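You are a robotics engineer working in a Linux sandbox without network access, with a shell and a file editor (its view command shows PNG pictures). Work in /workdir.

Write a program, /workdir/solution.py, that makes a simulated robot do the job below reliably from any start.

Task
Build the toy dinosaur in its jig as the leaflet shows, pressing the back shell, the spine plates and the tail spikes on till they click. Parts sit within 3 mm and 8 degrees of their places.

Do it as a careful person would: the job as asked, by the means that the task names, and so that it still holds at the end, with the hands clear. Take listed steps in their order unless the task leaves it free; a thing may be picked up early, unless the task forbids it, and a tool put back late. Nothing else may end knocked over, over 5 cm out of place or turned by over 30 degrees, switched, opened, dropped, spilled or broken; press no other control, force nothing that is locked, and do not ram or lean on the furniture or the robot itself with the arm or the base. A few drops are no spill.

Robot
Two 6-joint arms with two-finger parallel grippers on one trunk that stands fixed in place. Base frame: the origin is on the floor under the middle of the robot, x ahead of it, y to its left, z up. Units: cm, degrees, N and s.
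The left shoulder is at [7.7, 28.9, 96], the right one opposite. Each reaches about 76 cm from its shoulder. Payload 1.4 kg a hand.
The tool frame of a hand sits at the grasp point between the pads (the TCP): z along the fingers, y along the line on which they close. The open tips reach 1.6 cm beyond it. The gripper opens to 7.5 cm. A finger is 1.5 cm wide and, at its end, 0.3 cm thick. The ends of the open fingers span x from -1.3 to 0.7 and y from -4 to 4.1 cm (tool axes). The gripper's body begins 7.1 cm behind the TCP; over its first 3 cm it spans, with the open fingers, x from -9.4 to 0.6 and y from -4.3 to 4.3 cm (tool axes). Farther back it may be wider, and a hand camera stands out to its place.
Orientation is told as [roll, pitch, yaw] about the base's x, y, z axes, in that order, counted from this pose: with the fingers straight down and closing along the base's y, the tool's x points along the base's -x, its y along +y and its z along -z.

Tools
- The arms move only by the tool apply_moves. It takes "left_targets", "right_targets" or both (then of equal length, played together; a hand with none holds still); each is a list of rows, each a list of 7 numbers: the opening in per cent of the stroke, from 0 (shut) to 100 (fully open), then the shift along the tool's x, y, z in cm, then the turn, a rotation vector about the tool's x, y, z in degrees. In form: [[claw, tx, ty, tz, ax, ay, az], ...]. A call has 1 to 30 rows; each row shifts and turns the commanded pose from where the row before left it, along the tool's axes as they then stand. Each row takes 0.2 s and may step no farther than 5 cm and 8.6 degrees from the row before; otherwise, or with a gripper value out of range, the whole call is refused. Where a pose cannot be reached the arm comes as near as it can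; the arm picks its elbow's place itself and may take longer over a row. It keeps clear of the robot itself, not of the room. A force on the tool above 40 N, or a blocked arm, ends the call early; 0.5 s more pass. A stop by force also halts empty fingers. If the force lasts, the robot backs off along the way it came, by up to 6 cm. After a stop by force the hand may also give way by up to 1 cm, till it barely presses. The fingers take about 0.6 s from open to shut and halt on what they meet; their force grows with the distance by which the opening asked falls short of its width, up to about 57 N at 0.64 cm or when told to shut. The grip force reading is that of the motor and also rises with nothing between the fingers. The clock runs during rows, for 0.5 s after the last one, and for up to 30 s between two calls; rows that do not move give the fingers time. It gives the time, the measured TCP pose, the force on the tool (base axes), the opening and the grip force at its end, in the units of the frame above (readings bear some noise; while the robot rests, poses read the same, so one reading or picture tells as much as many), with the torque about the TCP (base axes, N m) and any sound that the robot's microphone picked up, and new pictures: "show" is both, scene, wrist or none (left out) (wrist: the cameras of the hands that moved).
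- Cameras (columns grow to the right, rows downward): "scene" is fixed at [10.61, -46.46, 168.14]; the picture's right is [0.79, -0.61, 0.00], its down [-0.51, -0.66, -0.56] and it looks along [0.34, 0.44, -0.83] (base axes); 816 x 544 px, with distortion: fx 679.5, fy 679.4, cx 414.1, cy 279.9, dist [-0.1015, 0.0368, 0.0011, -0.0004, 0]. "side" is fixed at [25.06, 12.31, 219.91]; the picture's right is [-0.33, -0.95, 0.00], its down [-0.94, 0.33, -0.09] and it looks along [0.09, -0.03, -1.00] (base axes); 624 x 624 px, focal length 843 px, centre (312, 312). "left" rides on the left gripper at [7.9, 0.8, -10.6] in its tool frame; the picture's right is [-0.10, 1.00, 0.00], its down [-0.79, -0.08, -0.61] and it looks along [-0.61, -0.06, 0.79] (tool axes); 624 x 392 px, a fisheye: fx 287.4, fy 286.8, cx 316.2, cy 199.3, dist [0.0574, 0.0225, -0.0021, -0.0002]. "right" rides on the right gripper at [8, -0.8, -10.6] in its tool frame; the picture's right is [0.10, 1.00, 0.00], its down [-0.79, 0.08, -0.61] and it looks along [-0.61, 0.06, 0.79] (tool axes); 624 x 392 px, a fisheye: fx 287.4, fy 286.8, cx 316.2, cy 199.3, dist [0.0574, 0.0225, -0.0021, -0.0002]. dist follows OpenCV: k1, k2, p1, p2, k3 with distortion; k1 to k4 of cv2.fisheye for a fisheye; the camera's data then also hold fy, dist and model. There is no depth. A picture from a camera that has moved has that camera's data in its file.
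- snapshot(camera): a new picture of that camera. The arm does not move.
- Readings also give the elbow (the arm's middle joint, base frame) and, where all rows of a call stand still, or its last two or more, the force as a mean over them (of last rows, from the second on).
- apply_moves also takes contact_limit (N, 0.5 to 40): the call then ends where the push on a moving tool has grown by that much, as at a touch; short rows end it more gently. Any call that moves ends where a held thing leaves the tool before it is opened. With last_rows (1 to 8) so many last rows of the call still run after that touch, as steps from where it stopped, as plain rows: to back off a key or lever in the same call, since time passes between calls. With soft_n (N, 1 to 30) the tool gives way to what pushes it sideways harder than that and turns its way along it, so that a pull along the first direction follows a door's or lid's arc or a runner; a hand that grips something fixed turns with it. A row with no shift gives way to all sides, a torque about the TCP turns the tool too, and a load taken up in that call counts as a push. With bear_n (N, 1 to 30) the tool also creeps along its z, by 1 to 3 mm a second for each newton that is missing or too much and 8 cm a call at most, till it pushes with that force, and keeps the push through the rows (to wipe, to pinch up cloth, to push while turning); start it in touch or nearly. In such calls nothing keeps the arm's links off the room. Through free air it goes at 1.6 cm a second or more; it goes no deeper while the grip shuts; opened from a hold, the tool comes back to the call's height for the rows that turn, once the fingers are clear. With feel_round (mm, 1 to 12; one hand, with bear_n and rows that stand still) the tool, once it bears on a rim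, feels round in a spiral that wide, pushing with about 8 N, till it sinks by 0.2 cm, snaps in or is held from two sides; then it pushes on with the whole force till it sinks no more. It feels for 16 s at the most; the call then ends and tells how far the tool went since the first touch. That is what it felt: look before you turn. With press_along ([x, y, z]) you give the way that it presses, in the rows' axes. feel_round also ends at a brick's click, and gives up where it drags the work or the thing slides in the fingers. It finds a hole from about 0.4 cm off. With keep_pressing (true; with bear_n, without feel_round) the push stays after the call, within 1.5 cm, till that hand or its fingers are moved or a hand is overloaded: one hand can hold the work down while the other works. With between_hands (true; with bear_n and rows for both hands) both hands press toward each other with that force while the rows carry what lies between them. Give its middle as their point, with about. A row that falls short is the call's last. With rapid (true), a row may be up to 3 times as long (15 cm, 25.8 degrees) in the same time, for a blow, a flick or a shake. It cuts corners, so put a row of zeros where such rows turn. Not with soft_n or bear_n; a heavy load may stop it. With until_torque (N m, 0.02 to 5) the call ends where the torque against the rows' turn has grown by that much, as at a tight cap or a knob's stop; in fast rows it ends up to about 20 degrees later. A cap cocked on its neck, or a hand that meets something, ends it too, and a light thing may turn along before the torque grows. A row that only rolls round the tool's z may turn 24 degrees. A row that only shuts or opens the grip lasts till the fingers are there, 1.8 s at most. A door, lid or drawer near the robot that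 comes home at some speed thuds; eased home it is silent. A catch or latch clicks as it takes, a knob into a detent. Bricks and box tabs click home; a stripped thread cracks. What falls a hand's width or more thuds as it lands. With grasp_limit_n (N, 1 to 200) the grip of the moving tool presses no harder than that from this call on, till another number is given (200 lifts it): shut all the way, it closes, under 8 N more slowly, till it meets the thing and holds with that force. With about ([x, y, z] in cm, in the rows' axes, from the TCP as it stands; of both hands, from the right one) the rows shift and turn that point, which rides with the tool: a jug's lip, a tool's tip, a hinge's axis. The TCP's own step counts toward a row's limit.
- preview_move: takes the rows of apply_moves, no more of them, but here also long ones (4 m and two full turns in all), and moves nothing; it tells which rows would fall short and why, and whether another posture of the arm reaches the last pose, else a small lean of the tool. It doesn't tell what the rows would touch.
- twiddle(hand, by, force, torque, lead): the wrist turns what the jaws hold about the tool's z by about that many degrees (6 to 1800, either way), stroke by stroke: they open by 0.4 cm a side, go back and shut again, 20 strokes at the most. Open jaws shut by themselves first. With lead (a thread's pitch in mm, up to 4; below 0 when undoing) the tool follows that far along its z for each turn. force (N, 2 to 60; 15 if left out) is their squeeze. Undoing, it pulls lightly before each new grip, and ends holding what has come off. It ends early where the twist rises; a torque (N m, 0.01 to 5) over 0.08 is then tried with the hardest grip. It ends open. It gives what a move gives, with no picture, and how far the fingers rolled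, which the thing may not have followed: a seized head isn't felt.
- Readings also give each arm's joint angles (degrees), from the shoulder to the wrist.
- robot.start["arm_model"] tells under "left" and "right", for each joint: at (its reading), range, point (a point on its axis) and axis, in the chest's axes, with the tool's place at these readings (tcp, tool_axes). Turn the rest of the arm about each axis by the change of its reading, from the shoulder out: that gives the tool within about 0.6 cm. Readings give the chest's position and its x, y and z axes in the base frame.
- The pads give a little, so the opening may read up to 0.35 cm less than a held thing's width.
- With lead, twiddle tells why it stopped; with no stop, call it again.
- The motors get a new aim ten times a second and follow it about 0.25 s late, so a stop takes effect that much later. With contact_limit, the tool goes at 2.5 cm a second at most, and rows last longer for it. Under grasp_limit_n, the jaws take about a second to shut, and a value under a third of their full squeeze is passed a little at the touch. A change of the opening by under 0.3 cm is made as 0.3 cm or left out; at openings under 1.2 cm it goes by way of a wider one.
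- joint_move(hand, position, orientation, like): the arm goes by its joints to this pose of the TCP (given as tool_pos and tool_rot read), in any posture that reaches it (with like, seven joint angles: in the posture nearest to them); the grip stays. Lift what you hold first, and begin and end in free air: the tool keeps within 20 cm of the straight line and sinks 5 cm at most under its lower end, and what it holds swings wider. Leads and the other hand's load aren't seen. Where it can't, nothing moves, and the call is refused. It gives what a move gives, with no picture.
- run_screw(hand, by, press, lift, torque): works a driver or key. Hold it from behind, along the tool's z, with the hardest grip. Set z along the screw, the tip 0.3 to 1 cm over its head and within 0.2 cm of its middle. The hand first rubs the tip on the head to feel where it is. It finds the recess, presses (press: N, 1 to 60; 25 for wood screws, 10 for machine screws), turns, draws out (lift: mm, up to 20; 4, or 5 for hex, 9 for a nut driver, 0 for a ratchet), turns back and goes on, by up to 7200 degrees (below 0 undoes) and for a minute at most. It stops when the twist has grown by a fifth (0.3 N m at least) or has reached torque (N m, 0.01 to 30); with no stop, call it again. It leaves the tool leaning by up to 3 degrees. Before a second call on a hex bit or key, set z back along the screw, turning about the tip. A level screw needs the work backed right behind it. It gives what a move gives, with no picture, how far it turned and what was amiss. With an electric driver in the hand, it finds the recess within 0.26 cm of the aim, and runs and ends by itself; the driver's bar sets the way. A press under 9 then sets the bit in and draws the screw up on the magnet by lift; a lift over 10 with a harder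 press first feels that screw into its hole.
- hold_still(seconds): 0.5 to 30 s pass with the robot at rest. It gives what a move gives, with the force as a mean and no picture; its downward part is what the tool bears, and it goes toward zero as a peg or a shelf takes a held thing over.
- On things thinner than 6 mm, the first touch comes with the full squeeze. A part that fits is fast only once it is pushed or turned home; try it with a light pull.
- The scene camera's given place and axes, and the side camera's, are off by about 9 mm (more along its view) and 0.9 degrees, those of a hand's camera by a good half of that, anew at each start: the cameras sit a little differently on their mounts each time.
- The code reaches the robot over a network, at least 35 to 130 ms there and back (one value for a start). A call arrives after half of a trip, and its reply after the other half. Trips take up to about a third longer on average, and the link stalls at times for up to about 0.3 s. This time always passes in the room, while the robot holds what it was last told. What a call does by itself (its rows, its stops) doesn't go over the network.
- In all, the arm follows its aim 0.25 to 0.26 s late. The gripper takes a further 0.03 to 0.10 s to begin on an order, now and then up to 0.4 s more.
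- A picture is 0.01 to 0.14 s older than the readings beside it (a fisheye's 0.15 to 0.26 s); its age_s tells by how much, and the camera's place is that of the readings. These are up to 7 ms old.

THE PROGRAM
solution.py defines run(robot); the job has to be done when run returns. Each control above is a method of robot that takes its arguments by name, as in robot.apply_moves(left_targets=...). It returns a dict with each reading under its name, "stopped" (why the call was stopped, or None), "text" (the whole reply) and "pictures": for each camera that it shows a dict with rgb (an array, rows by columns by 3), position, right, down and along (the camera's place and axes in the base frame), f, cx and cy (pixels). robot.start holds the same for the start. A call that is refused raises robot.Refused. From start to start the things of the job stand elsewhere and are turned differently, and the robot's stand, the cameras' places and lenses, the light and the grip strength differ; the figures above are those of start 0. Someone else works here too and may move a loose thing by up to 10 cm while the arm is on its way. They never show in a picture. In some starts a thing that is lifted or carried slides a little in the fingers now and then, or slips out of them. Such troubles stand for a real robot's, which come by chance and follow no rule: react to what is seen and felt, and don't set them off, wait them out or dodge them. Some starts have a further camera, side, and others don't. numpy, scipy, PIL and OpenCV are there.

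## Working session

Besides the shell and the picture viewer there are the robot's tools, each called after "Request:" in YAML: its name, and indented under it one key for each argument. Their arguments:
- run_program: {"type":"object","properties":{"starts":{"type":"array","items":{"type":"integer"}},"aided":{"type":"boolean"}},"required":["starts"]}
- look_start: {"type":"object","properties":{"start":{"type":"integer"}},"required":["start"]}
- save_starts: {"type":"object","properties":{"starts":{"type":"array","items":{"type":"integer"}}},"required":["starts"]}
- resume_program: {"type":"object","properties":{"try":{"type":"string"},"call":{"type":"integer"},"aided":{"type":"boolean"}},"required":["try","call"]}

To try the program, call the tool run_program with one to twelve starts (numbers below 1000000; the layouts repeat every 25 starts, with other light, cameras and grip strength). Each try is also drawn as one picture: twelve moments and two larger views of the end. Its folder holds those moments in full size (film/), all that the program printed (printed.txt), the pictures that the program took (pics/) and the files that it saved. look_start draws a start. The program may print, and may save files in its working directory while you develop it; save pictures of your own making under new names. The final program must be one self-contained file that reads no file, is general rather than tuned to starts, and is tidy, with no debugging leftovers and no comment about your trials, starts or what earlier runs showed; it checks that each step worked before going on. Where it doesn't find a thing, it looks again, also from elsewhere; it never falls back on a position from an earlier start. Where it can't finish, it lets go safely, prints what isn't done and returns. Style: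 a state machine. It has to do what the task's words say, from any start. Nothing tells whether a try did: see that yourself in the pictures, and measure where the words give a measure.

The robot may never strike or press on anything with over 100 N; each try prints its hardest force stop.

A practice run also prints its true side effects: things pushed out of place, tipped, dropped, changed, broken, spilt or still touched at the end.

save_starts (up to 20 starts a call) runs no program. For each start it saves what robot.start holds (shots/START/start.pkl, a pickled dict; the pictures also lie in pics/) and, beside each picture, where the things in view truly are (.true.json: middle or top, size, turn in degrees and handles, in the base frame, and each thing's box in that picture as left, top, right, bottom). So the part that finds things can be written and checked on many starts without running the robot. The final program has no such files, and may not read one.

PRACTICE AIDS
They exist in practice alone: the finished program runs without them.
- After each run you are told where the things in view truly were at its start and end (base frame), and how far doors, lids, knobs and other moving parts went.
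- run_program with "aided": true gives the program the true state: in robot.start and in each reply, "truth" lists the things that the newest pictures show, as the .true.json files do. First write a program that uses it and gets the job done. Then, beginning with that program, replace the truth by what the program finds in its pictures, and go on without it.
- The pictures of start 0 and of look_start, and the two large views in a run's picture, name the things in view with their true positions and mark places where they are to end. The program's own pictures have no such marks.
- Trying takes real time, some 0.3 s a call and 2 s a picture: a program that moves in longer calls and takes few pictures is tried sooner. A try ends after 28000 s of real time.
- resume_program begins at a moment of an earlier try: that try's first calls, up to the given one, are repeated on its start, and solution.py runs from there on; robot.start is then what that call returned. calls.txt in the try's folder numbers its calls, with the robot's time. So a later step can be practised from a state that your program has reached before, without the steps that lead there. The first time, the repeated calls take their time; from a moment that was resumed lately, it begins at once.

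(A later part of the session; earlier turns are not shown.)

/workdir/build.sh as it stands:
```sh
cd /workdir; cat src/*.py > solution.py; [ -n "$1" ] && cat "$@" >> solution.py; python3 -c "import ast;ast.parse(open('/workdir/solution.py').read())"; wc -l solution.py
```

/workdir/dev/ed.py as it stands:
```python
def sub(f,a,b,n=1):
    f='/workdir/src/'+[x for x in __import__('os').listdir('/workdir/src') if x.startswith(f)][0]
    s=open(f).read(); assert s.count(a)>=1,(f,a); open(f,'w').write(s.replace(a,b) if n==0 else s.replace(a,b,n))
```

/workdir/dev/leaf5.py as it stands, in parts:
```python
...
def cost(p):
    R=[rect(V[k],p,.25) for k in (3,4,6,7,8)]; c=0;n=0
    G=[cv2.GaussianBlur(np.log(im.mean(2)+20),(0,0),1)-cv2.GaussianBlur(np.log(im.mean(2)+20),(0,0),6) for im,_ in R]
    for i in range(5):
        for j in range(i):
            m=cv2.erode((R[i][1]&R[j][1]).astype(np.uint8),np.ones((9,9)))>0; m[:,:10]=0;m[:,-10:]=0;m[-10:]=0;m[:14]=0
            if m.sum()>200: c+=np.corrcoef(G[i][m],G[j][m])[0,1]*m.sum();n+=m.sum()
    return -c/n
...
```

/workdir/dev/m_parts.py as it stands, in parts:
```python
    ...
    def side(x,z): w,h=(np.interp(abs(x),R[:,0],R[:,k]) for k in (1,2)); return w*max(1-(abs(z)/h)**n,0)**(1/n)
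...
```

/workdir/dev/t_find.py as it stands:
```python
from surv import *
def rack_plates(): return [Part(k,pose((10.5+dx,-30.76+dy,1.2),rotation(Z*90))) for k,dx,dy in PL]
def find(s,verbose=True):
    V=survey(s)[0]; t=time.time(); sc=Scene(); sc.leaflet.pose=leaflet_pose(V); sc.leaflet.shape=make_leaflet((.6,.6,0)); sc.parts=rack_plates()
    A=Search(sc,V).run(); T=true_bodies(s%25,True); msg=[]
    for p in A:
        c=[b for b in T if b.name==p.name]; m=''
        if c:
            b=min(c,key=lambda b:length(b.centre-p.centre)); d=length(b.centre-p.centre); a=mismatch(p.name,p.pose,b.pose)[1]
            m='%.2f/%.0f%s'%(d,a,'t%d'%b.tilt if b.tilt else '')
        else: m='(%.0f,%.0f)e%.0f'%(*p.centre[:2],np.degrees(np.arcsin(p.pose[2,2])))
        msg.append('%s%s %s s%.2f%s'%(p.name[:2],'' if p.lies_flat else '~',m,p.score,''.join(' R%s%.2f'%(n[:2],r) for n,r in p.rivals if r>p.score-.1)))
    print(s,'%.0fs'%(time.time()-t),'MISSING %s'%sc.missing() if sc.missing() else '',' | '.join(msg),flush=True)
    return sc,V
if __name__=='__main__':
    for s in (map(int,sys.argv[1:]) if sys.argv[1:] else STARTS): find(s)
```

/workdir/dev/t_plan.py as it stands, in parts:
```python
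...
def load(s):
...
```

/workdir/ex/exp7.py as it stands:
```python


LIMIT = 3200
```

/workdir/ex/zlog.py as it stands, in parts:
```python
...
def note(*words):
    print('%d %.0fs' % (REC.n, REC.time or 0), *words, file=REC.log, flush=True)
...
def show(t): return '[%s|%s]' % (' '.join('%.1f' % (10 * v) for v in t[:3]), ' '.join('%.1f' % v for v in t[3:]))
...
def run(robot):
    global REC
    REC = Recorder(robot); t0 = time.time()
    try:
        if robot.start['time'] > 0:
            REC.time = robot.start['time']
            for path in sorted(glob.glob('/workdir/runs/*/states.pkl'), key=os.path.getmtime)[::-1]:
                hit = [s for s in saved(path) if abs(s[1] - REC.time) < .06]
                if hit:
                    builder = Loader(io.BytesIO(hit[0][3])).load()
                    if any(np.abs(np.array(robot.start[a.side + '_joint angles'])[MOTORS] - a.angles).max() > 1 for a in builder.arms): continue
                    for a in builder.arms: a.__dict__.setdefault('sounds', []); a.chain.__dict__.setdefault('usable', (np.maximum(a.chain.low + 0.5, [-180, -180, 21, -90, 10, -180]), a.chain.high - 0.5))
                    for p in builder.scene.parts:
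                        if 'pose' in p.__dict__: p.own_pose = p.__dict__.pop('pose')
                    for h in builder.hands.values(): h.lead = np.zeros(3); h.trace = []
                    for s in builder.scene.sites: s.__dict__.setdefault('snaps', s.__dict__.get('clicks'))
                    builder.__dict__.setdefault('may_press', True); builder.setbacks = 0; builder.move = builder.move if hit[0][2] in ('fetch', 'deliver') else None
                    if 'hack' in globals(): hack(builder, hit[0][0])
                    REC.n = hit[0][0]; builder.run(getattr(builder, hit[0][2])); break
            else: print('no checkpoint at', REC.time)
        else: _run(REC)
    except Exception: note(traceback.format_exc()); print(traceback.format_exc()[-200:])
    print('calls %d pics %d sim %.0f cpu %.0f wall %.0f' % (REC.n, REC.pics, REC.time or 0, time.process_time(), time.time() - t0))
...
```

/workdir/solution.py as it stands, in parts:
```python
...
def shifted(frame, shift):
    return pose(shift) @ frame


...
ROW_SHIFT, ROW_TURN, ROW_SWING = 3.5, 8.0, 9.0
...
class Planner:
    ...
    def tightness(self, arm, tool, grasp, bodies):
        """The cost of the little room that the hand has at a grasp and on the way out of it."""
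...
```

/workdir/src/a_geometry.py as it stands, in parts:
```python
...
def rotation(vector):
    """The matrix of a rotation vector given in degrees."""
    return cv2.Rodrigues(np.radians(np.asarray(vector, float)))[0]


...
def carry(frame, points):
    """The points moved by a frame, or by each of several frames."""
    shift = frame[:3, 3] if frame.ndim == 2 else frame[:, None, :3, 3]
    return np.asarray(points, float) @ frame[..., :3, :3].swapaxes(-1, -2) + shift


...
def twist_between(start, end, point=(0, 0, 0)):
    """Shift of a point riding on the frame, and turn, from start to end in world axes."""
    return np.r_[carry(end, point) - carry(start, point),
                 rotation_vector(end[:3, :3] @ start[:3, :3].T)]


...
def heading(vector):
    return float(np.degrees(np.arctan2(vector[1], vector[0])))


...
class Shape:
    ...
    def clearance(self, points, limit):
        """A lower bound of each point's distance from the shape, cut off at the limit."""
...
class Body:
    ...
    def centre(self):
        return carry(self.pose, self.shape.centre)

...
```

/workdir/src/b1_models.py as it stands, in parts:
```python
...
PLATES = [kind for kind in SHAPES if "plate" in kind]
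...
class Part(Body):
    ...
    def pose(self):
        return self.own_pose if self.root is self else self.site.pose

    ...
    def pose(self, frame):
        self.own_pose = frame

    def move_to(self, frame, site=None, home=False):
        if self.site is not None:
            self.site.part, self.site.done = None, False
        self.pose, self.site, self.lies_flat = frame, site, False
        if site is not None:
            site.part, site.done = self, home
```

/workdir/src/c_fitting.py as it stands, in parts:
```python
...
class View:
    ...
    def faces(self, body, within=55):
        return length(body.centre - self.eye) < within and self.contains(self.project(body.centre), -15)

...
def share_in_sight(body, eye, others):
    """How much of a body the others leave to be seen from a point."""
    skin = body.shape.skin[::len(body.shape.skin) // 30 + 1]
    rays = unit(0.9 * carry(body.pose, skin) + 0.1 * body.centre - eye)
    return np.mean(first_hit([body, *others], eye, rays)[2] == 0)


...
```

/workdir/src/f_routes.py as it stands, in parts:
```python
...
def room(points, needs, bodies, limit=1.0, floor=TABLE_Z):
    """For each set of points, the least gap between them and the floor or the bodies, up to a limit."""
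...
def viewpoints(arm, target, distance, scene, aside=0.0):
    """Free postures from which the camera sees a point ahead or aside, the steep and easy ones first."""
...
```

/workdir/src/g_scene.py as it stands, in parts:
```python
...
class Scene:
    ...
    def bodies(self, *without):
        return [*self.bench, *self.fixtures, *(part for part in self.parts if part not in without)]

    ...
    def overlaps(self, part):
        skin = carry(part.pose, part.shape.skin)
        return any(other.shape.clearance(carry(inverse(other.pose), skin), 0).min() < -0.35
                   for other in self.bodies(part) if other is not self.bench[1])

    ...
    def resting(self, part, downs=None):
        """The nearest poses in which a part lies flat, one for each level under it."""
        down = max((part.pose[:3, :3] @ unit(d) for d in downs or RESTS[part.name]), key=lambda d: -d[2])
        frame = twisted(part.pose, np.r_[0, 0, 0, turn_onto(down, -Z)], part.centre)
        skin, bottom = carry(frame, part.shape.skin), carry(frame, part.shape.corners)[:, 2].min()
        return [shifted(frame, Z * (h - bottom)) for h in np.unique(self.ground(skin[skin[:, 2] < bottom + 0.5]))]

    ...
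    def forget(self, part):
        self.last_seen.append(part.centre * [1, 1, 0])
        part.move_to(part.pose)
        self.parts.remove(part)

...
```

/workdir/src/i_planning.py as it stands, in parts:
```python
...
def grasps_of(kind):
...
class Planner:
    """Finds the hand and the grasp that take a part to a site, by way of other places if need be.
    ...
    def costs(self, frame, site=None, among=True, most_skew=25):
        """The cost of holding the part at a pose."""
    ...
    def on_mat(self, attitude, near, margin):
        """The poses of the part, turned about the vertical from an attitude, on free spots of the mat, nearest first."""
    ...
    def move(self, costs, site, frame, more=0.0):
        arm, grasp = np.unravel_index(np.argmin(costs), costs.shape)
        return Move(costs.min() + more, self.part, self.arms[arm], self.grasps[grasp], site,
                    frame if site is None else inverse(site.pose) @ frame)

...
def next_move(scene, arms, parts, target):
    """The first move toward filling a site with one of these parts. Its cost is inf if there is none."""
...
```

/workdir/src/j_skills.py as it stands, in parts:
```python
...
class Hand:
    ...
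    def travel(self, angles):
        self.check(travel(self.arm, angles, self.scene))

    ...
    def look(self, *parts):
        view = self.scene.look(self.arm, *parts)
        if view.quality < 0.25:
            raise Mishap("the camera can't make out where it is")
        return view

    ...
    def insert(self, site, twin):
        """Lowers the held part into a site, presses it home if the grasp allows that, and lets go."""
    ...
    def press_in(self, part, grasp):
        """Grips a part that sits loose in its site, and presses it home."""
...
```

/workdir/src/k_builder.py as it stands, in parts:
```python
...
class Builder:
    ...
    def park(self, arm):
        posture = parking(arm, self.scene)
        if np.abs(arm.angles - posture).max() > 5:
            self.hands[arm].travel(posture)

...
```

```bash
cd /workdir && cat > /tmp/e4.py <<'E'
import sys; sys.path.insert(0,'/workdir/dev')
from ed import sub
sub('j','if host.quality > min(0.5 * before, 0.3) or before < 0.35:','if host.quality > 0.2 or before < 0.4:')
sub('i','''        gap = room(carry(tool, points) + lifts, needs, bodies, 0.35).min()
        if gap < (-0.1 if self.part.name == "spike" else -0.04):
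''','''        thin = self.part.name in ("spike", *PLATES)  # the fingertips may come down on the ground round these
        gap = room(carry(tool, points) + lifts + 0.07 * thin * Z, needs, bodies, 0.35).min()
        if gap < -0.04:
''')
sub('i','''        others = room(shut, needs, [body for body in bodies[:-1] if body.name != "mat"], 0.6).min()
''','''        others = room(shut, needs, [body for body in bodies[:-1] if body.name not in ("mat", "jig")], 0.6, -np.inf).min()
''')
sub('k','''        if sites is None:
            return self.finish
''','''        if self.unchecked and (sites is None or sites[0].kind == "back"):
            return self.inspect
        if sites is None:
            return self.finish
''')
sub('k','self.mishap, self.setbacks, self.may_press = None, 0, True','self.mishap, self.setbacks, self.may_press, self.unchecked = None, 0, True, False')
sub('k','''        move, self.may_press = self.move, True
''','''        move, self.may_press = self.move, True
        self.unchecked |= move.part.name != "back"
''')
sub('k','''    def recover(self):''','''    def inspect(self):
        """Looks the work over from both sides, and forgets the limbs that are not in their places."""
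        self.unchecked = False
        limbs = {site.part: [] for site in itertools.chain(*self.scene.steps[1:3]) if site.part is not None}
        for arm, y in zip(self.arms, (6, -8)):
            self.park(arm.partner)
            for _, posture in viewpoints(arm, np.array([0, y, 5]), 20, self.scene)[:1]:
                self.hands[arm].travel(posture)
                view = self.hands[arm].look(*limbs)
                for part, qualities in limbs.items():
                    if view.faces(part) and share_in_sight(part, view.eye, self.scene.bodies(part) + view.blockers) > 0.3:
                        qualities.append(part.quality)
        note('INSPECT', *('%s %s %s' % (p.name, np.round(q, 2), show(twist_between(p.site.pose, p.pose, p.pivot))) for p, q in limbs.items()))  # dev
        for part, qualities in limbs.items():
            if max(qualities, default=1) < 0.35 and not self.scene.steps[3][0].done:
                self.scene.forget(part)
        return self.choose

    def recover(self):''')
E
python3 /tmp/e4.py; sed -i "s/builder.__dict__.setdefault('may_press', True);/builder.__dict__.setdefault('may_press', True); builder.__dict__.setdefault('unchecked', False);/" ex/zlog.py
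cat > dev/t_flat.py <<'E'
from t_plan import *
def one(s,rng,kind,where):
    sc,arms=load(s)
    for step in sc.steps[:4]:
        for site in step:
            p=[p for p in sc.parts if p.name==site.kind and not p.fixed][0]; p.move_to(site.pose,site,True)
    site=[x for x in sc.steps[4] if x.kind==kind][0]; p=[p for p in sc.parts if p.name==kind][0]
    for o in [o for o in sc.parts if o.name==kind and o is not p]: o.move_to(o.pose); sc.parts.remove(o)
    while True:
        xy=np.r_[rng.uniform(-12,13),rng.uniform(-35,15)] if where=='mat' else np.r_[rng.choice([-1,1])*rng.uniform(3.5,8),rng.uniform(-14,10)]
        p.move_to(pose(np.r_[xy,2],rotation(Z*rng.uniform(0,360))@rotation(X*90))@pose(-p.shape.centre)); r=sc.resting(p); p.pose=r[0]; p.lies_flat=True
        if len(r)==1 and not sc.overlaps(p) and p.centre[2]<1.6 and sc.bench[0].shape.clearance(carry(p.pose,p.shape.skin),0).min()>-.02: break
    msg='%d %s %s yaw%.0f: '%(s,kind[:2],p.centre.round(1),heading(-p.pose[:3,2])); t=time.process_time()
    for hop in range(5):
        w=next_move(sc,arms,[p],site)
        if not np.isfinite(w.cost): msg+='FAIL'; break
        msg+='%s%s%.0f(%s)'%('~' if w.grasp.rough else '',w.arm.side[0],w.cost,w.site.name[:4] if w.site else 'mat')
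        p.move_to(w.pose if w.site is None else w.site.pose,w.site)
        if w.site is None: p.pose=sc.resting(p)[0]
        if w.site is site: break
    print(msg,'%.0fs'%(time.process_time()-t),flush=True)
rng=np.random.default_rng(int(sys.argv[1]))
for k in range(int(sys.argv[3])): one(int(rng.choice(STARTS)),rng,PLATES[k%3],sys.argv[2])
E
cd dev; (timeout 400 python3 t_flat.py 1 mat 10 & timeout 400 python3 t_flat.py 2 near 10; wait) 2>&1 | cut -c1-160
```

```text
32 sm [ -4.2 -13.8   1.2] yaw-102: ~r27(mat)l17(larg)l1(smal) 10s
32 me [ 6.8 -8.1  0.3] yaw78: FAIL 1s
45 sm [-6.8 -9.5  0.3] yaw176: r29(mat)r18(larg)l1(smal) 13s
31 la [  6.8 -21.    0.3] yaw22: ~r21(mat)l12(larg) 13s
34 me [-7.9  2.4  0.3] yaw55: l20(mat)l11(medi) 19s
34 la [-7.  -6.4  0.3] yaw-136: ~l19(mat)l8(larg) 11s
28 sm [7.5 2.3 0.3] yaw-109: ~l28(mat)r16(larg)l1(smal) 15s
28 me [ 7.4 -3.5  0.3] yaw-125: ~l21(mat)l13(medi) 17s
31 la [ 7.2 -2.   0.3] yaw-53: FAIL 1s
38 sm [12.5 13.1  0.3] yaw-65: l57(mat)~l56(mat)~r55(mat)~r55(mat)~r55(mat) 68s
29 me [ -5.1 -27.    0.3] yaw-153: l23(mat)l14(medi) 18s
33 la [ 7.4 -4.3  0.3] yaw-134: ~l31(mat)l13(larg) 9s
31 sm [  1.2 -12.    1.2] yaw174: FAIL 2s
25 me [ 8.5 -0.8  0.3] yaw-87: ~l29(mat)l14(medi) 10s
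46 la [  8.1 -25.4   1.4] yaw167: ~r27(mat)l12(larg) 9s
34 sm [ 6.7 -3.   0.3] yaw-127: ~r58(mat)r55(mat)r55(mat)r55(mat)r55(mat) 68s
25 me [ 6.9 -4.2  0.3] yaw126: FAIL 1s
47 la [ -7.2 -11.6   0.3] yaw34: l11(larg) 4s
27 sm [9.4 8.1 0.3] yaw-119: ~l58(mat)r26(mat)r17(larg)l2(smal) 19s
25 sm [-6.9 -0.2  0.2] yaw-26: ~r18(larg)l1(smal) 14s
```

```bash
cd /workdir/dev; cat > /tmp/t.py <<'E'
from t_plan import *
for s in (38,34,45):
    sc,arms=load(s)
    for step in sc.steps[:4]:
        for site in step:
            p=[p for p in sc.parts if p.name==site.kind and not p.fixed][0]; p.move_to(site.pose,site,True)
    kind=PLATES[0]; site=sc.steps[4][0]; p=[p for p in sc.parts if p.name==kind][0]
    p.move_to(pose((10,-15,2),rotation(X*90))@pose(-p.shape.centre)); p.pose=sc.resting(p)[0]
    pl=Planner(sc,arms,p,grasps_of(kind)); print(s,arms[0].calibration.base[:3,3].round(),len(pl.grasps))
    stops=pl.stops(site); T=np.array([pl.costs(f,x) for x,f in stops]); ok=np.isfinite(T).any(0)
    G=np.array([(g.width>1,np.degrees(np.arctan2(g.frame[1,2],-g.frame[2,2])),g.penalty) for g in pl.grasps])
    for k in (0,1): print(' slot edge leans',sorted(set(G[ok[k]&(G[:,0]>0),1].round().tolist())))
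    got=np.zeros_like(ok); n=0
    for f in pl.on_mat(p.pose[:3,:3],site.pose[:3,3],2.0)[:480:5]:
        c=pl.costs(f); got|=np.isfinite(c); n+=(np.isfinite(c)&ok).any()
    for k in (0,1): print(' mat edge leans',sorted(set(G[got[k]&(G[:,0]>0),1].round().tolist())))
    print(' both',(got&ok).sum(1),n)
E
python3 - < /tmp/t.py
```

```text
38 [-38.  16. -73.] 384
 slot edge leans [-60.0, -53.0, -45.0, -38.0, -30.0, 30.0, 38.0, 45.0, 53.0, 60.0]
 slot edge leans [-60.0, -53.0, -45.0, -38.0, -30.0, -22.0, -15.0, -8.0, 0.0, 7.0, 15.0, 23.0, 30.0, 38.0, 45.0, 53.0, 60.0]
 mat edge leans [38.0, 45.0, 53.0, 60.0, 68.0, 75.0, 82.0, 90.0, 98.0, 105.0, 112.0, 120.0, 128.0, 135.0, 142.0]
 mat edge leans [38.0, 45.0, 53.0, 60.0, 68.0, 75.0, 82.0, 90.0, 98.0, 105.0, 112.0, 120.0, 128.0, 135.0, 142.0]
 both [0 0] 0
34 [-37.   0. -73.] 384
 slot edge leans [-60.0, -53.0, -45.0, -38.0, -30.0, -22.0, -15.0, -8.0, 0.0, 7.0, 15.0, 23.0, 30.0, 38.0, 45.0, 53.0, 60.0]
 slot edge leans [-60.0, -53.0, -45.0, -38.0, -30.0, -22.0, -15.0, -8.0, 0.0, 7.0, 15.0, 23.0, 30.0, 38.0, 45.0, 53.0, 60.0]
 mat edge leans [45.0, 53.0, 60.0, 68.0, 75.0, 82.0, 90.0, 98.0, 105.0, 112.0, 120.0, 128.0, 135.0]
 mat edge leans [45.0, 53.0, 60.0, 68.0, 75.0, 82.0, 90.0, 98.0, 105.0, 112.0, 120.0, 128.0, 135.0]
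 both [0 0] 0
45 [-33. -20. -73.] 384
 slot edge leans [-60.0, -53.0, -45.0, -38.0, -30.0, -22.0, -15.0, -8.0, 0.0, 7.0, 15.0, 23.0, 30.0, 38.0, 45.0, 53.0, 60.0]
 slot edge leans [-60.0, -53.0, -45.0, -38.0, -30.0, -22.0, -15.0, -8.0, 0.0, 7.0, 15.0, 23.0, 30.0, 38.0, 45.0, 53.0, 60.0]
 mat edge leans [45.0, 53.0, 60.0, 68.0, 75.0, 82.0, 90.0, 98.0, 105.0, 112.0, 120.0, 128.0, 135.0]
 mat edge leans [45.0, 53.0, 60.0, 68.0, 75.0, 82.0, 90.0, 98.0, 105.0, 112.0, 120.0, 128.0, 135.0]
 both [0 1] 5
```

```bash
cd /workdir && cat > /tmp/e5.py <<'E'
import sys; sys.path.insert(0,'/workdir/dev')
from ed import sub
sub('i','''                cost[k] += self.grasps[k].penalty + self.tightness(arm, tools[k], self.grasps[k], bodies)
''','''                grasp = self.grasps[k]
                tight = self.tightness(arm, tools[k], grasp, bodies)
                if np.isinf(tight) and spare and grasp.width > 1:  # a plate may be let go before it is quite down
                    tight = 6 + self.tightness(arm, shifted(tools[k], 0.25 * Z), grasp, bodies)
                cost[k] += grasp.penalty + tight
''')
sub('i','''        if site is not None and site.rolls:
            costs += [10 * (grasp.width > 1) if site.kind == self.part.name else 1 for grasp in self.grasps]
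''','''        spare = site is not None and site.kind != self.part.name
        if site is not None and site.rolls:
            costs += [1 if spare else 10 * (grasp.width > 1) for grasp in self.grasps]
''')
sub('i','''                    if site is not None and site.snaps and site.kind == self.part.name != "back" and not height:''','''                    if site is not None and site.snaps and not (spare or height or self.part.name == "back"):''')
E
python3 /tmp/e5.py; cd dev; python3 - < /tmp/t.py | grep both; cd ..
bash build.sh ex/zlog.py ex/exp7.py; python3 -m pyflakes solution.py 2>/dev/null | head
```

```text
 both [2 2] 27
 both [2 2] 20
 both [2 1] 25
2642 solution.py
```

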